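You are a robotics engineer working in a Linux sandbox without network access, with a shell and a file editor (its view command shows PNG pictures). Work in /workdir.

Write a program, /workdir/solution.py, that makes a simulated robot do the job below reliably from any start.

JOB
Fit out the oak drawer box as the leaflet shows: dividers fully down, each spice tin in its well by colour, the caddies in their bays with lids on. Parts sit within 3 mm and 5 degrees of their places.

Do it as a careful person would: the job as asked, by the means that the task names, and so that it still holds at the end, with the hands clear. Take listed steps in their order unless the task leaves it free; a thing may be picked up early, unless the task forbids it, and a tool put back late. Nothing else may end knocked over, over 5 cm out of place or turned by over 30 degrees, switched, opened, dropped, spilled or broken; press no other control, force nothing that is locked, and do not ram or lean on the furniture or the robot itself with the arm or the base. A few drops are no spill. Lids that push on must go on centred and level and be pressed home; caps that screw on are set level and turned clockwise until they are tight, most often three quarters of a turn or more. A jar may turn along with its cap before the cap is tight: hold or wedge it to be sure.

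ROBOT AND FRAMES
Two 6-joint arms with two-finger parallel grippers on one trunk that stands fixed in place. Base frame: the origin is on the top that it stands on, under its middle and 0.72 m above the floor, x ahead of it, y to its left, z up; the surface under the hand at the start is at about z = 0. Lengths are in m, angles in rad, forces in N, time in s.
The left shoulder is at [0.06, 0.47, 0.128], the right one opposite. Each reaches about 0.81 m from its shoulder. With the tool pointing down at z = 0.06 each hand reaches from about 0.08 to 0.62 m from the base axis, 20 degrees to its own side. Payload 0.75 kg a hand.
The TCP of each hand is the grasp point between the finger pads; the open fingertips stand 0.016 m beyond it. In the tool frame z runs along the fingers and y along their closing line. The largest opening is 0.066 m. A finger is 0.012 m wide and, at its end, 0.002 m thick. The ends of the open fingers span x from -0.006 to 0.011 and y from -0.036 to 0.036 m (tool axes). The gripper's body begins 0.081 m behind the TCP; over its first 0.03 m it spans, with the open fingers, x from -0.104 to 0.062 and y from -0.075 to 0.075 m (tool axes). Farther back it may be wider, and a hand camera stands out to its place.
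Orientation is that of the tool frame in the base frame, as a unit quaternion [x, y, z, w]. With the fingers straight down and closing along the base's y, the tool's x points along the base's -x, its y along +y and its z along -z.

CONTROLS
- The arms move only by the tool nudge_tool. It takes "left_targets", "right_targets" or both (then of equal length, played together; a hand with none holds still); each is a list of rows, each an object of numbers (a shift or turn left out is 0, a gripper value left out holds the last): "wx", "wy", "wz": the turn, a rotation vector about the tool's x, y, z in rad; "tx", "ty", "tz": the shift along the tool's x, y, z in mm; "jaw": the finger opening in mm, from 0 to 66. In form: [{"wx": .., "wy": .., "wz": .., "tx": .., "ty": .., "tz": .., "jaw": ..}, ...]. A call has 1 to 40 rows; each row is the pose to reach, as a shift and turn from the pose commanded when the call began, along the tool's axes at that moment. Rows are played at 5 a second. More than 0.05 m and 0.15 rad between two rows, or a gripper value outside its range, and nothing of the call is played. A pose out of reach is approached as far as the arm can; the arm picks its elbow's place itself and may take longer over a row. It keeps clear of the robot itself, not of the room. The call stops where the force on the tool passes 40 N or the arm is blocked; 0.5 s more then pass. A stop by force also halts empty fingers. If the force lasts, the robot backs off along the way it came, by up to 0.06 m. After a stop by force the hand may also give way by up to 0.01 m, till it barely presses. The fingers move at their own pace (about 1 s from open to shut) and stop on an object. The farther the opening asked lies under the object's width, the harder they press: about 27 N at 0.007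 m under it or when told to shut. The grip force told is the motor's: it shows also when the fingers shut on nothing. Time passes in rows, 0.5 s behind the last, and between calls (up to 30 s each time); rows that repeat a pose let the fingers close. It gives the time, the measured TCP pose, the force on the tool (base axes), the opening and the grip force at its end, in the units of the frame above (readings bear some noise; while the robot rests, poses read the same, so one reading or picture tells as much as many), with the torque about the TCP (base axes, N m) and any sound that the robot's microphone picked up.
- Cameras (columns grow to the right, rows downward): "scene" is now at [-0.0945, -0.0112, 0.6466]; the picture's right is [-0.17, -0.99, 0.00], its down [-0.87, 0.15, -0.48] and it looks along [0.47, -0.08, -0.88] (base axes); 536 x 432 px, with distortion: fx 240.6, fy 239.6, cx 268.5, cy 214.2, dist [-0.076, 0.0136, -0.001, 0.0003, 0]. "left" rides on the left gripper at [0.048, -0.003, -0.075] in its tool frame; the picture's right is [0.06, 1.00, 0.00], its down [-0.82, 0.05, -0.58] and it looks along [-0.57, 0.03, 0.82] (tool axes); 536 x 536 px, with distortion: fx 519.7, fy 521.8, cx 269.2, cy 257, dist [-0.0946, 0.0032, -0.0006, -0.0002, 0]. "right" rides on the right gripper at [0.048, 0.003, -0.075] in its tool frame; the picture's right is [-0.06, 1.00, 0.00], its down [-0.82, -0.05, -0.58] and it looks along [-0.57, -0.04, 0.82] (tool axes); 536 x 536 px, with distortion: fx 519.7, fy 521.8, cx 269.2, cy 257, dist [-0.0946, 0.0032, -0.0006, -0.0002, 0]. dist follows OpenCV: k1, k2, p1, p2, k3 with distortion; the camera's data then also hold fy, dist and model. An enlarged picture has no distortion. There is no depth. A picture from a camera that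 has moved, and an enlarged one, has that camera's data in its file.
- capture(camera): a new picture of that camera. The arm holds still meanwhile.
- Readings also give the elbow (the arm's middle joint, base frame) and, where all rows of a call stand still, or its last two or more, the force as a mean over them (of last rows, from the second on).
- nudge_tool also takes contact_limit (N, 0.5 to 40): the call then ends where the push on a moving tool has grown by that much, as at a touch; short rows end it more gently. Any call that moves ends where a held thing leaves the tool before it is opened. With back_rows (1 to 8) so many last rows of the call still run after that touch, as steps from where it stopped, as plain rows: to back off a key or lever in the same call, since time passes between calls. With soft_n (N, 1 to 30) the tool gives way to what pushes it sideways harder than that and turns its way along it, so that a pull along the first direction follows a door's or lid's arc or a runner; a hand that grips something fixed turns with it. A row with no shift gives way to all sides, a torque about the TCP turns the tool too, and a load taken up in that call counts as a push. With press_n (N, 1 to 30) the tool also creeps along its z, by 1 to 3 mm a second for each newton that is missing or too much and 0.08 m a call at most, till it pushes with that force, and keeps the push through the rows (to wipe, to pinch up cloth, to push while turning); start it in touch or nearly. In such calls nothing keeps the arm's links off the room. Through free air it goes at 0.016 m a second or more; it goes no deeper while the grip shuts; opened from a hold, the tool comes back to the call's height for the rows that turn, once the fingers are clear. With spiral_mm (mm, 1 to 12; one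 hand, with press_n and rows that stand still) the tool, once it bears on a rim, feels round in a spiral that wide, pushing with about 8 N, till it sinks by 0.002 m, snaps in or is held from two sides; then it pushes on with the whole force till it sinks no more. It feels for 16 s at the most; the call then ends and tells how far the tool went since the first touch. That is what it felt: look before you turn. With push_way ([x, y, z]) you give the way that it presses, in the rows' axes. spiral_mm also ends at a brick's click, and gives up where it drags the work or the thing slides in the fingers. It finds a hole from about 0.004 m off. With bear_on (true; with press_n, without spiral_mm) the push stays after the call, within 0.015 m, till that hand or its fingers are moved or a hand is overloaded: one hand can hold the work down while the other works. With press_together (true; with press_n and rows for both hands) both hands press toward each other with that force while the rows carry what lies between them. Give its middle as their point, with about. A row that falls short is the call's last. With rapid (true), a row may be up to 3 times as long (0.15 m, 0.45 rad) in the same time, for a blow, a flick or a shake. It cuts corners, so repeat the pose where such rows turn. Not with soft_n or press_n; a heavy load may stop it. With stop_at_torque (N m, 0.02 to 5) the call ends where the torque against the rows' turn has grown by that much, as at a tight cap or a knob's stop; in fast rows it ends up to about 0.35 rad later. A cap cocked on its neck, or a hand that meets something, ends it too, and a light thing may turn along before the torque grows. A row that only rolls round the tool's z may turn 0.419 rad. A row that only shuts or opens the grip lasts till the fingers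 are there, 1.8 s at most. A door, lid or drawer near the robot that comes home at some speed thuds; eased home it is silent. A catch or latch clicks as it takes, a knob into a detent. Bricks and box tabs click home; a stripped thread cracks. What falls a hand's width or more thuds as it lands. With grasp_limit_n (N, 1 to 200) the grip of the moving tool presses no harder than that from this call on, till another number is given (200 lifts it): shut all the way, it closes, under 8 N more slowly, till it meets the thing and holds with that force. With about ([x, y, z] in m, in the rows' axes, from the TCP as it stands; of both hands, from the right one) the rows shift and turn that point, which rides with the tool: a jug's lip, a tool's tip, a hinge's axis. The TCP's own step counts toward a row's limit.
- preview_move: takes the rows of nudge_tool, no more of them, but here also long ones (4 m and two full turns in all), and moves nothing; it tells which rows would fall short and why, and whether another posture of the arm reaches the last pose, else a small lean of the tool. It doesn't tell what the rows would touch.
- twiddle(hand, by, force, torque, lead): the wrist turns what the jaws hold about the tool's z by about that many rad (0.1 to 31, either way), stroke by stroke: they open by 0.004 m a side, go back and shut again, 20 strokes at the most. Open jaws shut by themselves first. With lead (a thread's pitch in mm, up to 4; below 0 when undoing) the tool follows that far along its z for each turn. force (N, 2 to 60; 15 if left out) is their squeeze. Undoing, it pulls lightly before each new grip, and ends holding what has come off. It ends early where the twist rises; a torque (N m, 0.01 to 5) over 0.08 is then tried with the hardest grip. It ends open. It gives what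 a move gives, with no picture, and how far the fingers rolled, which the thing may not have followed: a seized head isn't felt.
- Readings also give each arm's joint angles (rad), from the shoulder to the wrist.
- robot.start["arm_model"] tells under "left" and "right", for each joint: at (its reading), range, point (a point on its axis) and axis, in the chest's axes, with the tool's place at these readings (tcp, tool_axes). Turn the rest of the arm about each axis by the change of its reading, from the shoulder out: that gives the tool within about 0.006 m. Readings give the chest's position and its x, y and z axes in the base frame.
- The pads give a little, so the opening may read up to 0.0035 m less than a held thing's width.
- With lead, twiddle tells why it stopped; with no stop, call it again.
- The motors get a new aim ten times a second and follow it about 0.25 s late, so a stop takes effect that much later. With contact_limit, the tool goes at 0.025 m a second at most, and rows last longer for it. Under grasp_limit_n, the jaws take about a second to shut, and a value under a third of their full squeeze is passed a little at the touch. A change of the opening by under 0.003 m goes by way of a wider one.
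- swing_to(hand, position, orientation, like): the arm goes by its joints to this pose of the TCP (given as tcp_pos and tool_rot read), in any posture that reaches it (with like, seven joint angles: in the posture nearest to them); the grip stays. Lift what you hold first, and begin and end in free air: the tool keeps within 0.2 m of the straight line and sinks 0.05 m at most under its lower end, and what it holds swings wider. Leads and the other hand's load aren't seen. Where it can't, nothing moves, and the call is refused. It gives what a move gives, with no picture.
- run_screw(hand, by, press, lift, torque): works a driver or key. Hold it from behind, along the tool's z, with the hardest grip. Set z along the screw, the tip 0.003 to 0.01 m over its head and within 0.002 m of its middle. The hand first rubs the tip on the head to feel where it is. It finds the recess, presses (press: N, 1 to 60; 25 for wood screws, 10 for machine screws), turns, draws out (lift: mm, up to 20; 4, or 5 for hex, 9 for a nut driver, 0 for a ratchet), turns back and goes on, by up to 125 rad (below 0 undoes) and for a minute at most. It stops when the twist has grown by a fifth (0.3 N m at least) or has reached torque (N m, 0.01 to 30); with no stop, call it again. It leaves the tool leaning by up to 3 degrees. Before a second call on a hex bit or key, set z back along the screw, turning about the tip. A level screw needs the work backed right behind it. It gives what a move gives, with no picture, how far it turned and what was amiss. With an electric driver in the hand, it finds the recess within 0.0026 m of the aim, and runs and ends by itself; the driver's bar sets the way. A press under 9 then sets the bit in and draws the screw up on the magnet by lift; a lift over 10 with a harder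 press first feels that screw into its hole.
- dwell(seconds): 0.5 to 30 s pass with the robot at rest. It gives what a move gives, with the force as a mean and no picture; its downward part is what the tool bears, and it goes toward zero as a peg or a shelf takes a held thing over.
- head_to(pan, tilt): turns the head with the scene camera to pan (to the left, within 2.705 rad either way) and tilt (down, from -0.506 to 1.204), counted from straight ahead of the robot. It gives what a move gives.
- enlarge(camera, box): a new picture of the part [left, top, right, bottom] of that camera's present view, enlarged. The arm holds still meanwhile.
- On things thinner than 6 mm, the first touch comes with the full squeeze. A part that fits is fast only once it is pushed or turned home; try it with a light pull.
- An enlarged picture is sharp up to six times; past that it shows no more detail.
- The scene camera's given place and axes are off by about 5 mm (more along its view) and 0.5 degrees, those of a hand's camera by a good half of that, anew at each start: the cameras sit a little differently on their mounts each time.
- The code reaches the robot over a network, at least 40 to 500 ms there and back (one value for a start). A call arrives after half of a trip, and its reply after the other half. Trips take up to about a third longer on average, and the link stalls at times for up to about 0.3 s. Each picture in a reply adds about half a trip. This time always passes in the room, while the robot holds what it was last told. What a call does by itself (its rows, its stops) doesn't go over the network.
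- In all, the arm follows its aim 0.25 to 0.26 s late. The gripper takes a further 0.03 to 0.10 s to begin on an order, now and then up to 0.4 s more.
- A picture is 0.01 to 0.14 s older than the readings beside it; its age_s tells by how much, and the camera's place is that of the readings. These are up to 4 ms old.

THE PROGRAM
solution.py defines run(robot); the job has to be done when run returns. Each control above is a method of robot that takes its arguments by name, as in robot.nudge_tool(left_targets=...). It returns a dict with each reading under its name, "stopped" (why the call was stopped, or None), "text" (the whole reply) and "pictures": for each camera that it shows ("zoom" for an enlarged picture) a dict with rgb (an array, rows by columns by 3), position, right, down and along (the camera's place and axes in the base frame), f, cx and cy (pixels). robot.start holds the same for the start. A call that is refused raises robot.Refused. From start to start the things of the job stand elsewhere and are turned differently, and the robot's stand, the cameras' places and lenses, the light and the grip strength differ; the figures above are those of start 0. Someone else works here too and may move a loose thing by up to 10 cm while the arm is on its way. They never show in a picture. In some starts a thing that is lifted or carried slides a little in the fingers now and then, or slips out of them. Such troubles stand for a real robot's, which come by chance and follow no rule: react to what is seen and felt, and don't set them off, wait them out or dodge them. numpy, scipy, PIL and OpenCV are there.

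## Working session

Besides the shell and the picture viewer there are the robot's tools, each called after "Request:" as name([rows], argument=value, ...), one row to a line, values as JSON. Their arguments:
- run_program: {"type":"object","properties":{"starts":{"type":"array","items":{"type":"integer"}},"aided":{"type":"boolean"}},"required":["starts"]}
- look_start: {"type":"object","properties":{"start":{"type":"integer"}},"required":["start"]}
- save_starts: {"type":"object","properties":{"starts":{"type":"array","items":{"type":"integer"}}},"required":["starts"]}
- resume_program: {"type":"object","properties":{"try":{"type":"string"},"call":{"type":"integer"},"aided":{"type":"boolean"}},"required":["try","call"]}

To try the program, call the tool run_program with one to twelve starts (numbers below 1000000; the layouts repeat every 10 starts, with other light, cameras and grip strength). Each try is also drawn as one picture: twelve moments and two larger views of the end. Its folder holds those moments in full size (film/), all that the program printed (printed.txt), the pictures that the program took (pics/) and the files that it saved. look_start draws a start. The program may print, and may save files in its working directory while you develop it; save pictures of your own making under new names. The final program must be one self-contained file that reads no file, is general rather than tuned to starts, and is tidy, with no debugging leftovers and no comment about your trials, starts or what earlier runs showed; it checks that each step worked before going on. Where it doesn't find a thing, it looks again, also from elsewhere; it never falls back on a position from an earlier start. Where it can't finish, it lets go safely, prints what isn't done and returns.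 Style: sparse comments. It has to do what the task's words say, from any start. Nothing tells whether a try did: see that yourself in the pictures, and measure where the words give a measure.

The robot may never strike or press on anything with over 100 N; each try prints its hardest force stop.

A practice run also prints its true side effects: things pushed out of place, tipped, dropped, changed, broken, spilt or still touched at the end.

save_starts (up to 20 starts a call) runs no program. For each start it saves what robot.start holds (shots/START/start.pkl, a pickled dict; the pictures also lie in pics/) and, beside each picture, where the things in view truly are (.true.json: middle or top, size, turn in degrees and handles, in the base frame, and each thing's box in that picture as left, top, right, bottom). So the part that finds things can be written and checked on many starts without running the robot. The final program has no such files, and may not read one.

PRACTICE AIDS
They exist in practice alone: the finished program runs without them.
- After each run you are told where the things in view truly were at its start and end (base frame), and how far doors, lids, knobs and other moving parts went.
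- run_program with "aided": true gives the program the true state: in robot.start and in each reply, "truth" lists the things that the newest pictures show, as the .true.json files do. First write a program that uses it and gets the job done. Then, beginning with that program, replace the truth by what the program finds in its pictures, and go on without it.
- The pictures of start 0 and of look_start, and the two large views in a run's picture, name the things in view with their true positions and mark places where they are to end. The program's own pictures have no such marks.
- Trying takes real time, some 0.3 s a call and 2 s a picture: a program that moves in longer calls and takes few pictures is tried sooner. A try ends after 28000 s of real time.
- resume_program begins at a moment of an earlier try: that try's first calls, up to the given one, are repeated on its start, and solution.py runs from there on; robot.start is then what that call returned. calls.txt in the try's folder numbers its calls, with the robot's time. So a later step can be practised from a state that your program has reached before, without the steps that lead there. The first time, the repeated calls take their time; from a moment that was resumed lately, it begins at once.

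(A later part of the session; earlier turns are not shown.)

```bash
cd /workdir && wc -l src/*.py && cat src/h_job.py
```

```text
   137 src/a_geom.py
   370 src/b_vision.py
   149 src/c_parts.py
   179 src/d_find.py
   201 src/e_arm.py
   471 src/f_world.py
   475 src/g_plan.py
   592 src/h_job.py
  2574 total


# ---------------------------------------------------------------- paths

def eased(rows):
    s = np.arange(1, rows + 1) / rows
    return 0.5 * s + 0.25 * (1 - np.cos(math.pi * s))


def line(A, B, step=0.02):
    d = gap(B, A)
    rows = math.ceil(max(np.linalg.norm(d[:3]) / step, np.linalg.norm(d[3:]) / 0.07, 1e-6))
    return [moved(A, d * s) for s in eased(rows)]


def arc(arm, A, B):
    """A level swing about the shoulder that turns the tool the way its wrist allows."""
    qa, qb = arm.joints(A), arm.joints(B)
    if qa is None or qb is None:
        raise Trouble(f"out of the {arm.name} arm's reach")
    yaw = qb[0] - qa[0] - qb[5] + qa[5]
    yaw += wrap(yaw_of(B @ inv(A)) - yaw)
    tilt = rotvec((rz(-yaw) @ B @ inv(A))[:3, :3])
    wrists = [T[:3, 3] - HAND * T[:3, 2] - SHOULDER[arm.name] for T in (A, B)]
    a, b = [np.array([math.hypot(w[0], w[1]), math.atan2(w[1], w[0]), T[2, 3]]) for w, T in zip(wrists, (A, B))]

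    def at(s):
        r, bearing, z = a + (b - a) * s
        R = rz(yaw * s)[:3, :3] @ rot(tilt * s) @ A[:3, :3]
        p = SHOULDER[arm.name] + (r * math.cos(bearing), r * math.sin(bearing), 0) + HAND * R[:, 2]
        return pose((p[0], p[1], z), R)

    steps = np.array([apart(at(s), at(s + 0.1)) for s in np.arange(10) / 10]).max(0) * 10
    return [at(s) for s in eased(max(1, math.ceil(max(steps / (0.022, 0.085)))))]


def inboard(arm, H, allowed=0.0):
    return shift(y=-arm.outward * max(0.0, jutting(arm, H) - allowed)) @ H


def off_pole(arm, H, points):
    """H, shifted forward until the points pass the head's pole with room to spare."""
    x, y, _ = apply(H, points).T
    return shift(max(0.0, (0.1 - np.hypot(np.maximum(0.0, y * arm.outward), 0.05) - x).max())) @ H


def leaned(arm, H, angle):
    """H, turned about the fingertips so that the wrist comes nearer to the shoulder."""
    tip = apply(H, (PAD_X, 0, TIP))
    axis = np.cross(tip - SHOULDER[arm.name], (0, 0, 1))
    return pose(tip, rot(axis / np.linalg.norm(axis) * angle)) @ pose(-tip) @ H


def off_base(thing):
    """The shift that frees a part which lies against an arm's base."""
    for p in SHOULDER.values():
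        T = shift(*-p[:2]) @ thing.at()
        if KEEP_OUT.distance(edge_points(thing.shape, T)).min() < 0:
            return shift(*T[:2, 3] / np.linalg.norm(T[:2, 3]) * 9 * MM, 2 * MM)
    return np.eye(4)


def hinged(spread, thing):
    """Covariance of a held thing's pose from deviations about the fingertips."""
    return pivoted(spread, thing.local[:3, 3] - (PAD_X, 0, 0.6 * TIP), np.eye(3))


# A part goes in by stages, each past a gate: the height (mm) at which it could catch on an edge.
# Waypoints are offsets from its place in the box's axes: x, y, z in mm and a tilt in degrees.
# It passes one edge with room to spare, then leans on that side to pass the opposite one.
Stage = namedtuple("Stage", "gate waypoints look")


def stages(thing):
    kind = thing.kind
    if kind in ("dark", "cross"):
        k = 1 if thing.grasp.T[1, 3] > -5 * MM else -1
        route = [Stage(54, [(0, 1.2 * k, 61.2, 2.2 * k), (0, 1.2 * k, 53.5, 2.2 * k), (0, -1.8 * k, 53, 2.2 * k),
                            (0, -1.8 * k, 46, 1.0 * k)], True)]
        route += [Stage(19.5, [(0, 0, 22, 0), (0, 0, 14, 0)], False)] * (kind == "cross")
    elif kind == "twin":
        route = [Stage(54, [(1.5, 0, 56.5, 0), (1.5, 0, 49, 0)], True),
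                 Stage(40, [(-1.8, 0, 42.5, 0), (-1.8, 0, 35, 0)], True)]
    elif kind == "rack":
        route = [Stage(54, [(-3, 2.5, 62, 2.2), (-3, 2.5, 53.5, 2.2), (-3, -2.5, 53, 2.2), (-3, -2.5, 47, 0.5)], False),
                 Stage(40, [(3, 0, 43, 0), (3, 0, 34, 0)], True)]
    elif kind == "caddy":
        x = 3 * (thing.seat[0, 3] < GROOVES[0] * MM)
        route = [Stage(54, [(x, -3, 58, 0), (x, -3, 47, 0)], False),
                 Stage(40, [(-x, 2.8, 43, 0), (-x, 2.8, 34, 0)], False)]
    elif kind == "tin":
        route = [Stage(22, [(0, 0, 24.5, 0), (0, 0, 17, 0)], False)]
    else:
        route = [Stage(6, [(0, 0, 8.5, 0), (0, 0, 1.5, 0)], True)]
    return route


# ---------------------------------------------------------------- the job

FINGERTIP = np.array([[0, 0, TIP]])
IN_HAND = np.array([2 * MM, 0.5 * MM, 1.5 * MM, 0.02, 0.04, 0.02])
PECKS = [(0, 0)] * 3 + [(0.9, 0.9), (-0.9, -0.9), (0.9, -0.9), (-0.9, 0.9)]


class Job:
    def __init__(self, robot):
        self.world = World(robot)
        self.box = self.world.box

    def travel(self, arm, B, jaw=None, rest=2):
        """Up to cruising height, across, and down to B."""
        held = self.world.held(arm)
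        low = np.r_[corners(held.shape, held.local) if held else FINGERTIP, BODY_POINTS]
        bulk = np.r_[edge_points(held.shape, held.local) if held else low, hand_points(arm.width)]
        A = arm.at()
        clear = off_base(held) @ A if held else A
        height = np.clip(self.world.tallest() + 0.012, CRUISE - 0.01, CRUISE + 0.04)
        up, over = [raised(T, max(0.0, height - apply(T, low)[:, 2].min())) for T in (clear, B)]
        if arm.joints(up) is None:
            up = next((H for H in (leaned(arm, up, a * DEG) for a in range(4, 30, 4)) if strain(arm, H) < math.inf), up)
        allowed = max(jutting(arm, A), jutting(arm, B))
        via = [off_pole(arm, inboard(arm, H, allowed), bulk) for H in arc(arm, up, over)[:-1]]
        across = [H for P, Q in zip([up] + via, via + [over]) for H in (line(P, Q) if apart(P, Q)[0] > 0.032 else [Q])]
        lift = [clear] * (apart(A, clear)[0] > MM).item() + line(clear, up, 0.012)
        arm.follow(lift + across + line(over, B, 0.012), jaw, rest, rest == 2)

    def park(self, arm):
        """Out of the way, with the hand camera on the box."""
        p = np.array([0.24, SHOULDER[arm.name][1], 0.27])
        bearing = math.atan2(*(self.box.at()[:3, 3] - p)[1::-1])
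        H = shift(*p) @ rz(bearing) @ DOWN @ ry(-0.35)
        if max(apart(arm.at(), H)) > 0.05:
            self.travel(arm, H, rest=1)
        if arm.jaw < OPEN and not self.world.held(arm):
            arm.grip(OPEN, 2)

    def vantage(self, arm, swivel, pitch):
        """An easy pose from which the hand camera faces the box, or None."""
        centre = self.box.at()[:3, 3] + (0, 0, 0.03)
        bearing = math.atan2(*(centre - SHOULDER[arm.name])[1::-1])
        for lean, distance in ((0, 0.3), (0.1, 0.32), (0.2, 0.34), (0.3, 0.4)):
            for angle in (swivel, swivel / 2):
                R = rz(bearing + arm.outward * angle) @ DOWN @ ry(-pitch - lean)
                H = shift(*centre) @ R @ pose(-distance * arm.camera[:3, 2] - arm.camera[:3, 3])
                H = raised(H, max(0.0, 0.13 - H[2, 3]))
                if strain(arm, H) < 0.3 and POLE.distance(apply(H, hand_points(OPEN))).min() > 0.03:
                    return H
        return None

    def visit(self, arm, H, jaw=None):
        """Goes to a viewpoint and tells whether the arm got there."""
        try:
            self.travel(arm, H, jaw)
        except Trouble as trouble:
            print(f"{arm.name} arm: {trouble}")
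            return False
        return True

    def calibrate(self, arm):
        """Finds where the hand camera sits and how the joints are off, from a few views of the box."""
        shots = []
        for swivel, pitch, jaw in ((-0.6, 0.3, OPEN), (0.0, 0.1, 0.05), (0.6, 0.3, OPEN)):
            H = self.vantage(arm, swivel, pitch)
            if H is not None and self.visit(arm, H, jaw):
                shots.append((arm.picture(), arm.q, arm.width))
        arm.grip(0.0, 3)  # tells how hard the fingers can squeeze
        self.park(arm)
        shots.append((arm.picture(), arm.q, arm.width))

        def fingers(width):
            return lambda p: [("finger", FINGERS[k], inv(p["camera"]) @ shift(y=k * width / 2), SNUG) for k in (-1, 1)]

        fit = Fit({"camera": Unknown(arm.camera, [2 * MM] * 3 + [0.004] * 3)}, [(p, fingers(w)) for p, _, w in shots])
        if fit.solve(2):
            arm.camera = fit.poses["camera"]
        good = 0
        for picture, arm.q, arm.width in shots:
            fit = self.world.fit([picture], {arm: arm.spread()}, 3 if good else 8)
            if fit and fit.support()[1] > 0.55:
                self.world.accept(fit)
                good += 1
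        return good >= 2

    def look_around(self):
        """Looks for missing things through the hand cameras, and from the head with the arms elsewhere."""
        world = self.world
        for bearing, radius in ((-75, 0.28), (-35, 0.26), (5, 0.2), (35, 0.2)):
            for arm in world.arms:
                if any(t.local is None for t in world.parts if t not in world.dividers) and not world.held(arm):
                    H = shift(*SHOULDER[arm.name][:2], 0.26) @ rz(arm.outward * bearing * DEG) @ shift(radius) @ DOWN
                    if self.visit(arm, inboard(arm, H)):
                        world.find_missing([Overhead(arm.picture())])
                        world.find_missing(world.overview())
        for arm in world.arms:
            self.park(arm)

    def aim(self, arm, thing):
        """Makes sure through the hand camera that the thing lies as planned, and where exactly."""
        world, planned = self.world, thing.at()
        views = [arm.picture()]
        if thing.ways:
            views.append(world.zoom(corners(thing.shape, planned, 0.02)))
            world.tell_way_up(thing, views)
        fit = world.fit(views, {thing: thing.spread, **world.surroundings(thing, planned, views)}, 2)
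        if not fit or fit.quality(thing.name) < (0.33 if thing.troubles else 0.42):
            world.refuted.append((thing.kind, planned))
            raise Lost("it is not where it was")
        others = [t.name for t in world.neighbours(thing, planned)]
        if thing.troubles % 2 == 0 and any(fit.support(name)[0] > 40 and fit.quality(name) < 0.25 for name in others):
            raise Trouble("something near it has moved")
        world.accept(fit)
        if apart(thing.at(), planned)[1] > 0.3:
            raise Trouble("it lies another way up")

    def pick(self, arm, thing, grasp):
        self.world.before = self.world.snapshot()
        height = max(0.03, (0.112 if upright(thing.at()) else 0.1) - (thing.at() @ grasp.T)[2, 3])
        view = before_grip(thing.at(), grasp, height)
        aside = inboard(arm, shift(*(view[:3, :3] @ (0.025, 0, -0.03))[:2]) @ view)
        easy = (strain(arm, aside) < strain(arm, view) + 0.5
                and clearance(BODY_POINTS, aside, self.world.fixtures) > 0.02)
        view = aside if easy and upright(thing.at()) else view
        thing.missed.append(thing.at() @ grasp.T)
        self.travel(arm, view, OPEN)
        self.aim(arm, thing)
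        if thing.origin is None or (thing.parent is None and thing not in self.world.dividers):
            thing.origin = thing.at()
        above, near, H = [before_grip(thing.at(), grasp, h) for h in (height, 0.03, 0)]
        arm.follow(line(arm.at(), above) + line(above, near), grasp.wide)
        arm.settle(near, FINGERTIP, 2 * MM)
        arm.follow(line(near, H, 0.008))
        self.close(arm, thing, grasp)
        thing.missed.clear()

    def close(self, arm, thing, grasp):
        T = thing.at()
        if apart(arm.at(), T @ grasp.T)[0] > 7 * MM:
            raise Trouble("the fingers met something")
        arm.settle(T @ grasp.T, FINGERTIP, 1.2 * MM, 3)
        arm.grip(max(0.0, grasp.width - 12 * MM), 3)
        if not grasp.holds(arm):
            raise Trouble("the grip missed")
        d = gap(inv(arm.at()) @ T @ grasp.T, np.eye(4)) * (1, 0, 1, 0, 1, 0)
        thing.grasp, thing.failures = copy.copy(grasp), 0
        thing.grasp.T = grasp.T @ grasp.give
        thing.parent, thing.local = arm, moved(np.eye(4), d) @ inv(thing.grasp.T)

    def measure(self, arm, thing, place):
        """Finds hand, held part and box in new pictures of all three cameras; gives these, or None if it cannot."""
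        world, other = self.world, self.world.other(arm)
        if arm.width < thing.grasp.width and not thing.grasp.holds(arm):
            raise Dropped("it has left the fingers")
        area = np.r_[corners(thing.shape, thing.at(), 0.04), corners(thing.shape, place, 0.04)]
        close_by = apart(other.at(), thing.at())[0] < 0.2
        views = [arm.picture(), world.zoom(area), other.picture(None if close_by else area)]
        before, best, bar = thing.local, None, 0.33
        for attempt, (slid, pushed, effort) in enumerate(((1, 1, 3), (4, 16, 10), (2, 4, 6))):
            if attempt == 2:
                pads = shift(PAD_X, 0, 0.6 * TIP)
                seeds = [pads @ shift(z=slide) @ ry(pitch * DEG) @ rz(yaw * DEG) @ inv(pads) @ before
                         for pitch in range(-45, 46, 15) for slide in (-0.007, 0, 0.007) for yaw in (-12, 0, 12)]
                world.best_pose(thing, views[:2], seeds, lambda t: hinged(IN_HAND * 3, t))
            spreads = {arm: arm.spread(), other: other.spread(), thing: hinged(IN_HAND * slid, thing),
                       self.box: level(0.3 * MM * pushed, 0.002 * pushed)}
            if thing.host in world.parts:
                if thing.failures:  # the rack or caddy may be anywhere within its play
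                    thing.host.local = thing.host.seat
                spreads[thing.host] = level((0.9 if thing.failures else 0.4) * MM, 0.004)
            fit = world.fit(views, spreads, effort)
            if fit and fit.quality(thing.name) > bar and (fit.support("box")[0] < 60 or fit.quality("box") > 0.45):
                best, bar = fit, fit.quality(thing.name) + 0.05
                if bar > 0.55:
                    break
        thing.local = before
        if best:
            world.accept(best)
            thing.grasp.T = inv(thing.local)
        return best and views

    def sight(self, arm, thing, place):
        views, seen = self.measure(arm, thing, place), thing.local
        if not views:
            thing.failures += 1
            raise Trouble("lost sight of it or of the box")
        if thing.ways and thing in self.world.dividers:
            self.world.tell_way_up(thing, views)
            if apart(thing.local, seen)[1] > 1:
                thing.grasp.T = inv(thing.local)
                raise Trouble("it is held another way up")
            thing.local = seen

    def height(self, thing):
        """How far (mm) the part's highest end is above where it belongs."""
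        feet = corners(thing.shape, np.eye(4))[:4]
        return (apply(thing.at(), feet) - apply(thing.place(), feet))[:, 2].max() / MM

    def wedged(self, thing):
        """Whether a divider has canted in its grooves; pushing on would only turn it in the fingers."""
        low_enough = self.height(thing) < (36 if thing.kind == "twin" else 44)
        return thing in self.world.dividers and low_enough and abs(thing.at()[2, 1]) > 2 * DEG

    def waypoint(self, thing, x, y, z, tilt):
        axes = self.box.at()[:3, :3]
        return moved(thing.place(), np.r_[axes @ (x, y, z) * MM, axes[:, 0] * tilt * DEG]) @ inv(thing.local)

    def sink(self, arm, thing, H, target):
        """Pushes on gently while the part keeps going down."""
        for extra in (2, 4):
            before = self.height(thing)
            if before < target:
                break
            arm.follow([raised(H, -extra * MM)])
            if self.height(thing) > before - 0.8:
                break

    def hover(self, arm, thing, stage, peck):
        """Lines the part up above a stage's gate and gives the hand's poses through it."""
        poses = [self.waypoint(thing, x + peck[0], y + peck[1], z, tilt) for x, y, z, tilt in stage.waypoints]
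        aligned = raised(poses[0], max(0.0, arm.at()[2, 3] - poses[0][2, 3] - 4 * MM))
        arm.follow(line(arm.at(), aligned, 0.006) + line(aligned, poses[0], 0.008))
        arm.settle(poses[0], corners(thing.shape, thing.local)[:4], 1.2 * MM)
        return poses

    def pass_stage(self, arm, thing, stage, peck, again):
        poses = self.hover(arm, thing, stage, peck)
        if again and self.measure(arm, thing, thing.place()):  # the grip springs back once the load is off
            poses = self.hover(arm, thing, stage, peck)
        arm.follow([H for A, B in zip(poses, poses[1:]) for H in line(A, B, 2 * MM)])
        if thing.kind not in ("tin", "lid"):
            self.sink(arm, thing, poses[-1], stage.gate - 3.5)
        if stage.look or self.height(thing) > stage.gate - 3.2:
            self.measure(arm, thing, thing.place())
        return self.height(thing) < stage.gate - 2

    def enter(self, arm, thing, stage):
        """Tries a gate until the part is past it. A divider is steered against the side on which it missed."""
        steer, feet = np.zeros(2), corners(thing.shape, np.eye(4))[:4]
        for attempt, peck in enumerate(PECKS):
            if self.pass_stage(arm, thing, stage, steer + peck, attempt > 0) or self.wedged(thing):
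                return True
            if thing in self.world.dividers:
                miss = max((apply(inv(thing.place()) @ thing.at(), feet) - feet)[:, 0], key=abs) / MM
                steer = np.clip(steer - np.clip(0.6 * miss, -1.6, 1.6) * thing.seat[:2, 0], -2.4, 2.4)
        return False

    def go_home(self, arm, thing):
        home = raised(thing.ideal(), -2.5 * MM) @ inv(thing.local)
        aligned = raised(home, max(0.0, arm.at()[2, 3] - home[2, 3] - 2 * MM))
        arm.follow(line(arm.at(), aligned, 0.003) + line(aligned, home, 0.005))
        self.sink(arm, thing, home, 1.2)
        if thing.kind != "lid":
            self.measure(arm, thing, thing.place())
        return self.height(thing) < (1.8 if thing in self.world.dividers else 3)

    def centre(self, arm, thing):
        """Eases a seated part into the middle of its play."""
        for _ in range(2):
            if math.dist(thing.at()[:2, 3], thing.ideal()[:2, 3]) > 1.2 * MM and self.height(thing) < 3:
                H = thing.ideal() @ inv(thing.local)
                arm.follow([raised(arm.at(), 2 * MM)] + [raised(H, z * MM) for z in (4, 4, 1.5, -0.5)])
                self.measure(arm, thing, thing.place())

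    def lower_in(self, arm, thing):
        route = stages(thing)
        x, y, z, tilt = route[0].waypoints[0]
        self.travel(arm, self.waypoint(thing, x, y, 72 if thing.kind == "tin" else z + 12, tilt))
        self.sight(arm, thing, thing.place())
        if not Planner(self.world, thing).still_fits(arm):
            raise Trouble("it has shifted in the fingers")
        for stage in route:
            if not self.enter(arm, thing, stage):
                thing.failures += 1
                for way in thing.ways[:1]:
                    way[1] -= 8
                raise Trouble("it did not go in")
        for _ in range(3):
            if self.wedged(thing) or self.go_home(arm, thing):
                break
        if thing.kind in ("rack", "tin", "caddy"):
            self.centre(arm, thing)

    def set_down(self, arm, thing, T):
        self.travel(arm, raised(T, 0.025) @ inv(thing.local))
        self.measure(arm, thing, T)
        H = raised(T, -2 * MM) @ inv(thing.local)
        arm.follow(line(arm.at(), raised(H, 0.022), 0.006) + line(raised(H, 0.022), H, 0.005))
        thing.stops += 1
        self.let_go(arm, thing, None)
        if np.abs(thing.local[2, :3]).max() < 0.98:
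            raise Lost("it was put down askew")

    def let_go(self, arm, thing, parent):
        arm.follow([arm.at()], rest=0)
        thing.put(thing.at(), parent)
        thing.failures = 0
        arm.grip(thing.grasp.loose, 2)
        self.park(arm)

    def hand_over(self, thing, giver, meeting, taker, grasp):
        wide = thing.grasp.wide
        self.travel(giver, meeting @ inv(thing.local))
        view = meeting @ grasp.T @ shift(z=-0.05)
        wait = homeward(taker, view, 0.12)
        self.travel(taker, wait, OPEN)
        try:
            taker.follow(line(wait, view))
            self.sight(giver, thing, meeting)
            H = thing.at() @ grasp.T
            near = H @ shift(z=-0.035)
            taker.follow(line(taker.at(), near), grasp.wide)
            taker.follow(line(near, H, 0.008))
            self.close(taker, thing, grasp)
        finally:
            free = giver if thing.parent is taker else taker
            free.grip(wide, 3)
            A = free.at()
            B = A @ shift(z=-0.05)
            free.follow(line(A, B, 0.012) + line(B, homeward(free, B, 0.12)), rest=0)
            self.park(free)

    def stroke(self, thing, strokes):
        """Makes the first of the strokes that is possible, and gives its way."""
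        arm, H, (_, way, depth) = Planner(self.world, thing).stroking(strokes)
        above, down = raised(H, 0.02), raised(H, -depth)
        self.travel(arm, above, 0.0)
        arm.settle(above, FINGERTIP, 1.5 * MM)
        arm.follow(line(above, down, 0.003) + line(down, pose(way) @ down, 0.003))
        self.park(arm)
        return way

    def press(self, thing):
        """Pushes down the higher end of a divider."""
        T = thing.at()
        end = apply(T, (0, 0.08 * np.clip(T[2, 1] / 0.01, -1, 1), 0.04))
        self.stroke(thing, [Stroke(end, np.zeros(3), (8 + 0.7 * min(self.height(thing), 12)) * MM)])

    def drag(self, thing):
        """Slides a fallen part out of a tight place."""
        thing.put(pose(self.stroke(thing, Planner(self.world, thing).drags())) @ thing.at(), thing.parent)

    def check(self, things):
        """Looks whether the parts sit at their places."""
        world = self.world
        views = world.views(np.concatenate([corners(t.shape, t.at(), 0.05) for t in things]))
        for thing in things:
            thing.done, felt, best, bar, least = False, thing.at(), None, 0.33, 0.0
            for T, move, rise in ((thing.place(), 1, 0), (felt, 1, 1), (felt, 4, 4)):
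                if move == 1 or bar < 0.55:
                    thing.put(T, self.box)
                    spreads = {thing: level(0.8 * MM * move, 0.01 * move, 2 * MM * rise, 0.012 * rise),
                               self.box: level(0.5 * MM * move, 0.003 * move)}
                    fit = world.fit(views, {**spreads, **{arm: arm.spread() for arm in world.arms}}, 2 * move)
                    if fit and fit.quality(thing.name) > bar and fit.explained(thing.name) > least:
                        best, bar, least = fit, fit.quality(thing.name) + 0.04, 1.15 * fit.explained(thing.name)
            if best:
                world.accept(best)
                distance, angle = apart(thing.at(), thing.place())
                thing.done = distance < 2.8 * MM and angle < 4 * DEG and self.height(thing) < 2.2
            if thing.done:
                top = corners(thing.shape, thing.at())[4:].mean(0) - corners(thing.shape, thing.place())[4:].mean(0)
                swivel = wrap(yaw_of(thing.at()) - yaw_of(thing.place()))
                thing.put(moved(thing.place(), np.r_[top[:2], 0, 0, 0, swivel]), self.box)

    def open_goals(self, thing):
        world = self.world
        if thing.kind == "tin":
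            well = PLACES["tin"][world.tins.index(thing)]
            goals = [(world.rack, inv(world.rack.seat) @ well)] if world.rack.done else []
        elif thing.kind == "lid":
            goals = [(caddy, shift(z=48 * MM)) for caddy in world.caddies if caddy.done]
        else:
            goals = [(self.box, seat) for seat in PLACES[thing.kind]]
        taken = [t.at() for t in world.parts if t.done and t.kind == thing.kind]
        return [(host, seat) for host, seat in goals if all(apart(host.at() @ seat, T)[0] > 0.01 for T in taken)]

    def fit_part(self, thing):
        """Takes a part one step on: into its place, or into a better grip."""
        try:
            plan = Planner(self.world, thing).plan(self.open_goals(thing))
        except Stuck:
            if thing.ways and thing.parent not in self.world.arms:
                self.drag(thing)
            raise
        arm, grasp = plan.first
        if thing.parent is not arm:
            self.pick(arm, thing, grasp)
        if plan.meeting is not None:
            self.hand_over(thing, arm, plan.meeting, *plan.last)
            arm = plan.last[0]
        if plan.stop is not None:
            self.set_down(arm, thing, plan.stop)
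        if plan.goal is not None:
            thing.host, thing.seat = plan.goal
            self.lower_in(arm, thing)
            self.let_go(arm, thing, self.box)
            self.check([thing])
            for _ in range(3 if thing in self.world.dividers else 0):
                if not thing.done and self.height(thing) < (38 if thing.kind == "twin" else 48):
                    self.press(thing)
                    self.check([thing])

    def recover(self, thing, trouble):
        world = self.world
        if isinstance(trouble, Dropped):
            thing.put(thing.at())
        for arm in world.arms:
            if not world.held(arm) and arm.jaw < arm.width - MM:
                arm.grip(min(OPEN, arm.width + 8 * MM), 3)
            self.park(arm)
        lost = isinstance(trouble, Lost) and thing.local is not None and thing.parent not in world.arms
        world.refresh(thing if lost else None)
        if thing.local is None:
            self.look_around()

    def complete(self, thing):
        trouble = Lost("it has not been seen") if thing.local is None else None
        patience = 7
        for _ in range(14):
            try:
                if trouble:
                    self.recover(thing, trouble)
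                    trouble = None
                if thing.done or thing.local is None or not self.open_goals(thing):
                    return
                self.fit_part(thing)
            except Exception as new_trouble:
                trouble = new_trouble
                print(f"{thing.name}: {trouble}")
                thing.troubles += 1
                patience -= {Stuck: 1, Blocked: 2}.get(type(trouble), 0)
                if patience <= 0:
                    return

    def begin(self):
        world = self.world
        for x, y in ((0.2, 0.517), (0.3, 0.55), (0.24, 0.45)):
            for arm in world.arms:
                arm.swing(shift(x, y * arm.outward, 0.26) @ DOWN)
            try:
                world.survey()
                break
            except Trouble as trouble:
                print(trouble)
        else:
            raise Trouble("the kit was not found")
        for arm in world.arms:
            if not any(self.calibrate(arm) for _ in range(2)):
                raise Trouble(f"the {arm.name} hand camera did not make out the box")
        self.look_around()

    def in_the_way(self, thing):
        """Whether the later parts cannot go in while this one is not in its place."""
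        if thing in self.world.dividers or thing.parent is not None:
            return True
        return thing.last_seen is not None and apart(thing.last_seen[0], self.box.at())[0] < 0.24

    def fit_out(self):
        world = self.world
        for _ in range(3):
            for thing in world.parts:
                self.complete(thing)
                if not thing.done and self.in_the_way(thing):
                    return
            for group in (world.tins, world.lids):
                if any(t.done for t in group):
                    self.check([t for t in group if t.done])
            if all(t.done for t in world.parts):
                return

    def finish(self):
        """Puts down whatever is still held and clears the hands."""
        for arm in self.world.arms * 3:
            thing = self.world.held(arm)
            try:
                if thing:
                    self.set_down(arm, thing, cheapest(Planner(self.world, thing).by_letting_go(arm, thing.grasp)).stop)
                elif self.box.local is not None:
                    self.park(arm)
            except Exception as trouble:
                print(f"{arm.name} arm: {trouble}")


def run(robot):
    job = Job(robot)
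    try:
        job.begin()
        job.fit_out()
    except Exception as trouble:
        print(trouble)
    job.finish()
    left = [t.name for t in job.world.parts if not t.done]
    print("Not done: " + ", ".join(left) if left else "The drawer box is fitted out.")
```

```bash
cd /workdir && cat src/g_plan.py
```

```text
# ---------------------------------------------------------------- choosing grips

CRUISE = 0.105
PAD_X = 2.5 * MM

# first and last are (arm, grasp) and goal is (host, seat); without a goal the part only changes grip.
Plan = namedtuple("Plan", "cost first meeting last goal stop")
# Shut fingertips aim that deep below the point and then move along the way.
Stroke = namedtuple("Stroke", "point way depth")


def block_points(shape, step=14 * MM):
    out = []
    for lo, hi in shape.blocks:
        axes = [np.linspace(a, b, 1 + math.ceil((b - a) / step)) for a, b in zip(lo, hi)]
        P = np.stack(np.meshgrid(*axes), -1).reshape(-1, 3)
        out.append(P[((P == lo) | (P == hi)).any(1)])
    return np.concatenate(out)


def finger_points():
    """Rim of the finger on the +y side, with its pad, from the tip to the root."""
    profile = np.array([(0, -3, 9, 0, 2), (14, -7, 11.5, 0, 8), (51, -20, 18.3, 5, 25.3), (63, -24, 31, 6, 27),
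                        (90, -18, 18, 7, 27)])
    out = []
    for h in (0, 3, 6, 9, 12, 16, 20, 25, 31, 37, 44, 51, 63, 76, 90):
        x0, x1, y0, y1 = [np.interp(h, profile[:, 0], column) for column in profile.T[1:]]
        out += [(x, y, TIP / MM - h) for x in np.linspace(x0, x1, 3 + (h > 18) * 2) for y in (y0, y1)]
    return np.array(out) * MM


FINGER_POINTS = finger_points()
BODY_POINTS = np.r_[block_points(PALM), block_points(LENS)]
FOREARM_POINTS = block_points(FOREARM, 30 * MM)


def hand_points(jaw):
    one = FINGER_POINTS + (0, jaw / 2, 0)
    return np.r_[one, one * (1, -1, 1), BODY_POINTS]


def clearance(points, H, solids):
    """Room between points of the hand and the solids, less an allowance that grows away from the fingertips."""
    P = apply(H, points)
    room = P[:, 2]
    for shape, T in solids:
        room = np.minimum(room, shape.distance(apply(inv(T), P)))
    return float((room - 0.05 * (TIP - points[:, 2])).min())


class Grasp:
    """The fingertips lie at `tip` (mm, part's frame), or `deeper` than that; at yaw 0 they close along the part's y."""

    def __init__(self, tip, yaw, pitch, width, cost, deeper=0):
        self.T = pose(np.array(tip) * MM) @ rz(yaw * DEG) @ DOWN @ ry(pitch * DEG) @ shift(-PAD_X, 0, deeper * MM - TIP)
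        self.width, self.cost = width * MM, cost + (pitch / 35) ** 2
        self.wide, self.loose = min(OPEN, self.width + 22 * MM), self.width + 5 * MM
        self.give = np.eye(4)  # how the grip changes as the fingers shut

    def turned(self, F):
        """The same grip on another side of the part."""
        other = copy.copy(self)
        other.T = F @ self.T
        return other

    def narrowed(self):
        """The same grip with the fingers barely open, for tight places."""
        other = copy.copy(self)
        other.wide, other.cost = self.width + 6 * MM, self.cost + 3
        return other

    def holds(self, arm):
        return -4.2 * MM < arm.width - self.width < 5 * MM

    def palm(self):
        return apply(self.T, (-0.024, 0, -0.09))

    def from_above(self, T):
        return T[2, :3] @ self.T[:3, 2] < -0.5


ACROSS, ALONG = (90, -90), (0, 180)


def grasps(kind):
    leans = (0, -10, 10, -20, 20, -30, 30)
    if kind in ("dark", "twin", "cross"):
        places = ((0, -12, 12, -56, 56, -70, 70, -82, 82) if kind == "twin"
                  else (0, -12, -28, -46, 46, -64, 64, -82, 82, -100, 100))
        return [Grasp((0, y, 15), a, p, 8, (y / 60) ** 2) for y in places for a in ACROSS for p in leans]
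    if kind == "rack":
        return [Grasp((0, 0, 6), a, p, 52, 0) for a in ALONG for p in leans[:5]]
    if kind == "tin":
        return [Grasp((0, 0, z), a, p, 40, cost) for z, cost in ((38, 0), (42, 0.4), (46, 0.8), (50, 10))
                for a in range(0, 360, 15) for p in leans[:5]]
    if kind == "lid":
        return [Grasp(np.r_[6 * math.sin(p * DEG) * rz(a * DEG)[:2, 0], 13.5 + abs(p) / 12], a, p, 14, 0)
                for a in range(0, 360, 15) for p in leans]
    leans += (-40, 40)
    return ([Grasp((0, y, 43), a, p, 56, abs(y) / 60) for y in (0, -20, 20) for a in ACROSS for p in leans]
            + [Grasp((x, y, 43), a, p, 5, 0.3 + abs(y) / 40)
               for x in (-25.5, 25.5) for y in (0, -15, 15) for a in ACROSS for p in leans]
            + [Grasp((x, y, 43), a, p, 5, 0.6 + abs(x) / 40)
               for x in (0, -8, 8) for y in (-41.5, 41.5) for a in ALONG for p in leans])


def rescue_grasps(kind):
    """Grips for a part that has fallen over: slanting ones to stand it up, and others to shift it as it lies."""
    slants, quarter = (-55, -45, -35, 35, 45, 55), about_middle(SHAPES[kind], ry(90 * DEG))
    if kind == "caddy":
        outer = [Grasp((0, y, 40), a, p, 55, 1 + abs(y) / 60)
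                 for y in (0, -22, 22) for a in ACROSS for p in (0, -20, 20, -45, 45)]
        ends = [Grasp((x, y, 42), a, p, 5, 0.6)
                for x in (-10, 10) for y in (-41.5, 41.5) for a in ALONG for p in slants]
        return ends + [g.turned(F) for g in outer for F in flips(kind)]
    if kind == "tin":
        out = [Grasp((0, 0, z), a, p, 40, cost, deeper) for z, cost, deeper in ((40, 0, 7), (51, 2, 4))
               for a in ACROSS + ALONG for p in slants]
        out += [Grasp((0, 0, 30), a, p, 40, 1, 7).turned(quarter) for a in ALONG for p in (0, -20, 20)]
        out += [Grasp((0, 0, z), a, p, 60, 3).turned(quarter) for z in (34, 41) for a in ACROSS for p in (0, -15, 15)]
    elif kind in ("dark", "twin", "cross"):
        out = [Grasp((0, y, z), a, p, 40, abs(y) / 15 + z / 20).turned(quarter)
               for y in (0, -14, -42, 42) for z in (17.3, 12) for a in ACROSS for p in (0, -10, 10)]
        for g in out:
            g.wide = 50 * MM
        out += [Grasp((0, y, 30), a, p, 8, 3 + abs(y) / 20) for y in (0, -15) for a in ACROSS for p in (0, -20, 20)]
    else:
        out = []
    return [g.turned(F) for g in out for F in flips(kind)[:2]]


def righting_grasps(kind):
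    """Grips askew on a leaning divider's upper edge, which stand it up as the fingers shut."""
    out = [Grasp((0, 0, 0), a, p, 8, abs(roll) / 40, 7).turned(shift(z=31 * MM) @ ry(roll * DEG))
           for a in ACROSS for p in (0, -20, 20) for roll in (-40, -20, 20, 40)]
    for g in out:
        roll = math.atan(g.T[0, 2] / g.T[2, 2])
        g.give = inv(g.T) @ shift(z=27 * MM) @ ry(-roll) @ shift(z=-31 * MM) @ g.T
    return [g.turned(F) for g in out for F in flips(kind)[:2]]


def side_by_side(first, second, room):
    """For each pair of holds, whether the two hands may be able to have them at once."""
    (a, u, i), (b, v, j) = [map(np.array, zip(*[(g.palm(), g.T[:3, 2], arm.outward) for arm, g in holds]))
                            for holds in (first, second)]
    return (np.linalg.norm(a[:, None] - b, axis=2) > room) & (u @ v.T > -0.5) & (i[:, None] != j)


def upright(T):
    return T[2, 2] > 0.9


def before_grip(T, g, height):
    """Where the hand comes from: from above, or along its fingers if the part is not upright."""
    H = T @ g.T
    return raised(H, height) if upright(T) else H @ shift(z=height / H[2, 2])


def alike(kind):
    """The turns that leave a part looking the same."""
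    step = {"tin": 15, "rack": 180, "caddy": 180, "lid": 180}.get(kind, 360)
    return [rz(a * DEG) for a in range(0, 360, step)]


def box_spots(kind):
    """Where a part can wait in the box: a tin in an empty bay, the others across the dividers."""
    if kind == "tin":
        return [shift(bay[0, 3], -0.05, FLOOR * MM) @ S for bay in BAYS for S in alike(kind)[::2]]
    x = 0.0 if kind == "rack" else BAYS[1][0, 3]
    return [shift(x, y, 48 * MM) @ rz(a * DEG) for y in (-0.03, -0.065) for a in ACROSS]


def raised(T, height):
    return shift(z=height) @ T


def strain(arm, H):
    """How awkward a pose is for the arm; infinite where it is not safely within reach."""
    q = arm.rough_joints(H)
    low, high = Q_LOW + (0.1, 0.1, 0.2, 0.3, 0.4, 0.15), Q_HIGH - (0.1, 0.1, 0.2, 0.3, 0.06, 0.15)
    if q is None or (q < low).any() or (q > high).any():
        return math.inf
    wrist = H[:3, 3] - HAND * H[:3, 2]
    if max(wrist[0], wrist[1] * arm.outward) < 0.07:  # behind the head's pole
        return math.inf
    leaning_back = 0.025 * math.cos(q[1]) - 0.32 * math.sin(q[1])
    elbow = abs(SHOULDER[arm.name][1] - leaning_back * math.sin(q[0])) + 0.04 * abs(math.cos(q[0]))
    cramped = max(0.0, elbow + 0.08 - arm.side_limit) / 0.01
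    return 2 * max(0.0, 1.0 - q[2]) ** 2 + 0.02 * q[5] ** 2 + 2 * max(0.0, 0.8 - q[4]) ** 2 + cramped ** 2


def jutting(arm, H):
    """How far the hand is too close to the side of the room."""
    return max(0.0, (apply(H, BODY_POINTS)[:, 1] * arm.outward).max() + 0.015 - arm.side_limit)


def crowding(room, wanted):
    return math.inf if room < 0.3 * MM else 2 * max(0.0, 1 - room / wanted) ** 2


def cheapest(plans):
    best = min(plans, key=lambda p: p.cost, default=None)
    if best is None or best.cost == math.inf:
        raise Stuck("no way to grip it")
    return best


class Planner:
    """Picks hands and grips for one part, with a hand-over or a stop on the way where one grip cannot do it all."""

    def __init__(self, world, thing):
        self.world, self.thing = world, thing
        options = grasps(thing.kind)
        if thing.ways:
            options += rescue_grasps(thing.kind)
            options += [g.narrowed() for g in options]
        usable = [g for g in options
                  if clearance(hand_points(g.wide), raised(g.T, 1), [(thing.shape, shift(z=1))]) > 1.5 * MM]
        self.holds = [(arm, g) for arm in world.arms for g in usable]
        self.solids = [(t.shape, t.at()) for t in world.things() if t is not thing] + world.fixtures
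        self.solids.append((HANDLE, world.box.at()))
        self.known = {}

    def room(self, H, jaw):
        key = (H.round(4) + 0.0).tobytes(), jaw
            near = [(s, T) for s, T in self.solids if s.distance(apply(inv(T), H[None, :3, 3]))[0] < 0.17]
            self.known[key] = clearance(hand_points(jaw), H, near)

    def hidden(self, T, holds):
        """The share of the part's outline that the hands hide from the scene camera."""
        shape, back = self.thing.shape, inv(self.world.head.cam)
        P = apply(back @ T, shape.edges(inv(back @ T)[:3, 3])[0][::9])
        P = P[unhidden(P, [(shape, back @ T, SNUG)])]
        solids = [(s, back @ S, 2 * MM) for arm, g in holds
                  for s, S in arm_solids(arm.name, T @ g.T, arm.rough_joints(T @ g.T), g.width)]
        return 1 - unhidden(P, solids).mean()

    @staticmethod
    def reach(arm, T, g):
        if not g.from_above(T):
            return math.inf
        poses = [T @ g.T, raised(T @ g.T, CRUISE - T[2, 3])] + ([] if upright(T) else [before_grip(T, g, 0.075)])
        return max(strain(arm, H) for H in poses)

    def picking(self, arm, g, T, shut=False):
        cost = self.reach(arm, T, g)
        if cost < math.inf:
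            upper, fore, _, _, H = links(arm.name, arm.rough_joints(T @ g.T))
            own = min(clearance(BODY_POINTS, H, [(UPPER_ARM, upper)] + self.world.fixtures) - 8 * MM,
                      POLE.distance(apply(fore, FOREARM_POINTS)).min() - 25 * MM)
            base = KEEP_OUT.distance(apply(shift(*-SHOULDER[arm.name][:2]) @ H, hand_points(OPEN))).min()
            cost += 4 * crowding(base + 6 * MM, 22 * MM) + (jutting(arm, T @ g.T) / 0.015) ** 2
            cost += crowding(self.room(T @ g.T, 0.0 if shut else g.wide), 8 * MM) + crowding(own, 25 * MM)
            if not upright(T):
                cost += max(crowding(self.room(before_grip(T, g, height), g.wide), 5 * MM) for height in (0.02, 0.045))
        return cost

    def misses(self, H):
        return sum(np.less(apart(H, tried), (0.012, 0.2)).all() for tried in self.thing.missed)

    def overhang(self, arm, g):
        """Grows steeply as the part's weight gets the leverage to turn it in the fingers."""
        lever = (3.2 if self.thing.kind == "twin" else 2.7) * MM * arm.squeeze
        return (abs(apply(g.T, (PAD_X, 0, TIP))[1]) / lever) ** 8

    def placing(self, arm, g, goals):
        best = math.inf, None
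        for goal in goals:
            T = goal[0].at() @ goal[1]
            key = arm.name, ((T @ g.T).round(4) + 0.0).tobytes()
                cost = 2 * self.reach(arm, T, g)
                if cost < math.inf:
                    cost += crowding(self.room(T @ g.T, g.loose), 4 * MM)
                if cost < math.inf:
                    cost += 1.5 * self.hidden(raised(T, 0.04), [(arm, g)])
                if cost < math.inf and self.thing in self.world.dividers:  # these may turn in the fingers
                    cost += 2.5 * any(strain(arm, raised(T, 0.06) @ g.T @ ry(a * DEG)) == math.inf for a in (-7, 7))
                self.known[key] = cost
            if self.known[key] < best[0]:
                best = self.known[key], goal
        return best[0] + self.overhang(arm, g), best[1]

    def still_fits(self, arm):
        """Whether the part can reach its place as it now lies in the fingers."""
        H = self.thing.place() @ self.thing.grasp.T
        return self.room(H, self.thing.grasp.loose) > -1.5 * MM and arm.joints(raised(H, -6 * MM)) is not None

    def stroking(self, strokes):
        """For the first stroke that shut fingertips can follow: the hand, its pose on the point, and the stroke."""
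        options = [(arm, Grasp((0, 0, 0), a, p, 0, 0)) for arm in self.world.arms for a in range(0, 360, 15)
                   for p in (0, -15, 15, -30)]
        for stroke in strokes[:40]:
            path = [pose(p) for p in np.linspace(stroke.point, stroke.point + stroke.way, 30)]
            costs = [sum(self.picking(arm, g, T, True) + g.cost for T in (path[0], path[-1])) for arm, g in options]
            for cost, (arm, g) in sorted(zip(costs, options), key=lambda x: x[0]):
                if cost < math.inf and all(self.room(T @ g.T, 0.0) > MM for T in path[1:-1]):
                    return arm, path[0] @ g.T, stroke
        raise Stuck("no way to get at it")

    def drags(self):
        """Strokes on the part's top or against its end that take it to where it can be gripped; the best first."""
        shape, T = self.thing.shape, self.thing.at()
        axis = T[:2, 1 if self.thing in self.world.dividers else np.abs(T[2, :3]).argmin()]
        middle, sunk, found = corners(shape, T).mean(0), self.world.overlap(self.thing, raised(T, 2 * MM)), []

        def surface(start, way):
            P = start + np.outer(np.arange(130) * MM, way)
            return P[shape.distance(apply(inv(T), P)) < 0][-1:]

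        for way in (rz(a * DEG)[:3, :2] @ axis for a in range(0, 360, 90)):
            tops = [p for ahead in (0, 0.085, 0.112, -0.085) for p in surface(middle + ahead * way, (0, 0, 1))]
            for distance in (0.006, 0.014, 0.025, 0.04, 0.065, 0.09, 0.12, 0.16, 0.2, 0.24):
                B = pose(way * distance) @ T
                blocked = self.world.overlap(self.thing, raised(B, 2 * MM)) > sunk + 0.6 * distance
                if blocked or not 0.08 < B[0, 3] < 0.58:
                    break
                room = min(s.distance(apply(inv(S), [middle + way * distance]))[0] for s, S in self.solids)
                cost = min([30 - 200 * min(room, 0.05)] + [self.picking(arm, g, B) + g.cost for arm, g in self.holds])
                found += [(cost + 30 * distance, Stroke(p, way * distance, 7 * MM)) for p in tops]
                found += [(cost + 30 * distance - 3, Stroke(p - 0.012 * way, way * (distance + 8 * MM), 0.0))
                          for p in surface(middle, -way)]
        return [stroke for _, stroke in sorted(found, key=lambda x: x[0])]

    def meeting(self, giver, g, taker, h):
        """The part's pose for passing it from one hand to the other, with its cost."""
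        def hand(T, grasp):
            return arm_solids("left", T @ grasp.T, np.zeros(6), grasp.wide)[:4]

        high = shift(z=1)
        for a, b in ((g, h), (h, g)):
            if any(clearance(hand_points(a.wide), high @ a.T @ shift(z=-d), hand(high, b)) < 18 * MM
                   for d in (0, 0.05)):
                return math.inf, None
        between = -g.T[:3, 2] - h.T[:3, 2]
        roll = ry(-math.atan2(between[0], between[2]))
        spots = [shift(x, y, CRUISE) @ rz(a * DEG) @ roll for x in (0.24, 0.3, 0.36) for y in (-0.05, 0, 0.05)
                 for a in range(0, 360, 20)]
        best = math.inf, None
        strains = [sum(strain(arm, T @ grasp.T @ shift(z=-0.05)) + strain(arm, T @ grasp.T)
                       for arm, grasp in ((giver, g), (taker, h))) / 2 for T in spots]
        for cost, T in sorted(zip(strains, spots), key=lambda x: x[0]):
            if cost >= best[0]:
                break
            for (arm, a), (second, b) in (((giver, g), (taker, h)), ((taker, h), (giver, g))):
                solids = arm_solids(second.name, T @ b.T, second.rough_joints(T @ b.T), b.wide) + self.world.fixtures
                H = T @ a.T @ shift(z=-0.05)
                fore = links(arm.name, arm.rough_joints(T @ a.T))[1]
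                room = min([clearance(BODY_POINTS, homeward(arm, H, d), solids) for d in (0.03, 0.07, 0.12)]
                           + [s.distance(apply(inv(S) @ fore, FOREARM_POINTS)).min() for s, S in solids])
                cost += crowding(room - 15 * MM, 20 * MM) + 0.1 * strain(arm, homeward(arm, H, 0.12))
            cost += self.hidden(T, [(giver, g), (taker, h)])
            if cost < best[0]:
                best = cost, T
        return best

    def by_hand_over(self, picks, places, limit):
        """Plans that pass the part into a grip that places it, or from which further passes lead to one."""
        givers, takers = list(picks), list(places)
        onward = direct = np.array([places[hold][0] + hold[1].cost for hold in takers])
        detour = np.array([8 + g.cost + self.overhang(arm, g) for arm, g in takers])
        for _ in range(2):
            further = np.where(side_by_side(takers, takers, 0.195), onward, math.inf).min(1)
            onward = np.where(direct < math.inf, direct, detour + further)
        pairs = [(2 + picks[givers[i]] + 0.25 * givers[i][1].cost + onward[j], givers[i], takers[j])
                 for i, j in np.argwhere(side_by_side(givers, takers, 0.15))]
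        found = []
        for cost, a, b in sorted(pairs, key=lambda x: x[0])[:2500]:
            if cost >= limit or len(found) == 4:
                break
            extra, T = self.meeting(*a, *b)
            if T is not None:
                found.append(Plan(cost + extra, a, T, b, places[b][1], None))
                limit = min(limit, cost + extra)
        return found

    def stands_clear(self, T, room):
        outline = edge_points(self.thing.shape, T)[::5]
        return all(s.distance(apply(inv(S), outline)).min() > room for s, S in self.solids)

    def free_spots(self):
        """Level places with room for the part: within both arms' reach, at its old place or in the box."""
        thing, box = self.thing, self.world.box.at()
        P = np.array([(x, y, 0.005) for x in np.arange(0.06, 0.53, 0.02) for y in np.arange(-0.22, 0.23, 0.02)])
        P = sorted(P, key=lambda p: math.hypot(p[0] - 0.06, abs(p[1]) + 0.47))
        held = thing.parent in self.world.arms
        lay = thing.origin if held else thing.at()
        if not upright(lay):
            old = corners(thing.shape, lay).mean(0)
            P = [(old[0] + x, old[1] + y, 0.005) for x, y in ((0, 0), (-0.06, 0), (0, 0.06), (0, -0.06))] + P
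        P = np.array(P)
        room = np.min([s.distance(apply(inv(T), P)) for s, T in self.solids], 0)
        radius = min(0.055, np.linalg.norm(corners(thing.shape, np.eye(4))[0, :2]))
        spots = []
        for p in P[room > radius + 0.018]:
            if len(spots) < (8 if upright(lay) else 11) and all(np.linalg.norm(p[:2] - T[:2, 3]) > 0.05 for T in spots):
                spots.append(shift(*p[:2]))
        spots = [T @ rz(a * DEG) for T in spots for a in range(0, 360, 30)]
        spots = [(0.0, T) for T in spots if self.stands_clear(T, 15 * MM)]
        if not upright(lay):
            sides = [resting(thing.shape, turn(axis, a * DEG))
                     for axis in (1, 0)[:1 + (thing.kind == "caddy")] for a in ACROSS]
            spots += [(8.0, T @ side) for _, T in spots for side in sides]
        elif held and self.stands_clear(raised(lay, 20 * MM * (thing in self.world.dividers)), 4 * MM):
            spots += [(0.0, lay @ S) for S in alike(thing.kind) + [rz(math.pi)]]
        if thing.kind == "caddy" or (upright(lay) and thing not in self.world.dividers):
            spots += [(1.5 if thing.kind == "caddy" else 5.0, box @ T) for T in box_spots(thing.kind)]
        return spots

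    def by_stop(self, picks, places):
        """Plans that set the part down where it can next be gripped for its place, or for standing it up."""
        placers = {hold: cost for hold, (cost, _) in places.items() if cost < math.inf}
        righters = {hold: 0.0 for hold in self.holds if hold[1].from_above(np.eye(4))}
        outer = {hold: cost for hold, cost in picks.items() if hold[1].width > 0.03}
        ranked = [sorted(((c + h[1].cost, h) for h, c in costs.items()), key=lambda x: x[0])
                  for costs in (picks, placers, outer, righters)]
        found = []
        for cost, T in self.free_spots():
            chosen = []
            for options in ranked[:2] if upright(T) else ranked[2:]:
                if cost < min([math.inf] + [p.cost - 2 for p in found]):
                    options = [x for x in options if x[1][1].from_above(T)][:60]
                    options = sorted(options, key=lambda x: x[0] + self.reach(x[1][0], T, x[1][1]))[:4]
                    c, hold = min(((c + self.picking(*h, T), h) for c, h in options),
                                  key=lambda x: x[0], default=(math.inf, None))
                    cost += 0.8 * c
                    chosen.append(hold)
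            if len(chosen) == 2:
                found.append(Plan(2 + cost, chosen[0], None, chosen[0], None, T))
        return found

    def by_letting_go(self, arm, g):
        """Plans that put down a held part as upright as the hand allows, best where it came from."""
        R = ry(135 * DEG * (g.T[2, 2] > 0.7))
        axis = np.cross((R @ g.T)[:3, 2], (0, 0, -1)) + 1e-9
        R = pose(R=rot(axis / np.linalg.norm(axis) * max(0.0, math.acos(-0.999 * (R @ g.T)[2, 2]) - 0.7))) @ R
        lowest = min(corners(self.thing.shape, R)[:, 2].min(), clearance(hand_points(g.wide), R @ g.T, []) - 4 * MM)
        spots = [T @ raised(R, -lowest) for cost, T in self.free_spots() if cost == 0]
        costs = [20 + self.picking(arm, g, T) + 3 * (apart(T, self.thing.origin)[0] > 0.01) for T in spots]
        return [Plan(cost, (arm, g), None, (arm, g), None, T) for cost, T in zip(costs, spots)]

    def by_righting(self):
        holds = [(arm, g) for arm in self.world.arms for g in righting_grasps(self.thing.kind)]
        return [Plan(self.picking(*h, self.thing.at()) + h[1].cost, h, None, h, None, None) for h in holds]

    def plan(self, goals):
        thing = self.thing
        goals = [(host, seat @ S) for host, seat in goals for S in alike(thing.kind)]
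        if thing.parent in self.world.arms:
            picks = {(thing.parent, thing.grasp): 0.0}
        else:
            T = thing.at()
            picks = {(arm, g): self.picking(arm, g, T) + self.overhang(arm, g) + 1.5 * self.misses(T @ g.T) ** 1.7
                     for arm, g in self.holds}
        picks = {hold: cost for hold, cost in picks.items() if cost < math.inf}
        places = {hold: self.placing(*hold, goals) for hold in picks}
        spent = 30 * (thing.failures >= 2)
        plans = [Plan(picks[h] + h[1].cost + cost + spent, h, None, h, goal, None)
                 for h, (cost, goal) in places.items()]
        direct = min([math.inf] + [p.cost for p in plans])
        if picks and direct > (20 if thing.stops or thing.parent else 4.5):
            places = {hold: self.placing(*hold, goals) for hold in self.holds}
            if thing in self.world.dividers:
                plans += self.by_hand_over(picks, places, direct)
            else:
                plans += self.by_stop(picks, places)
        if thing.parent in self.world.arms and all(p.cost > 20 for p in plans):
            plans += self.by_letting_go(thing.parent, thing.grasp)
        elif thing in self.world.dividers and not picks:
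            plans = self.by_righting()
        return cheapest(plans)
```

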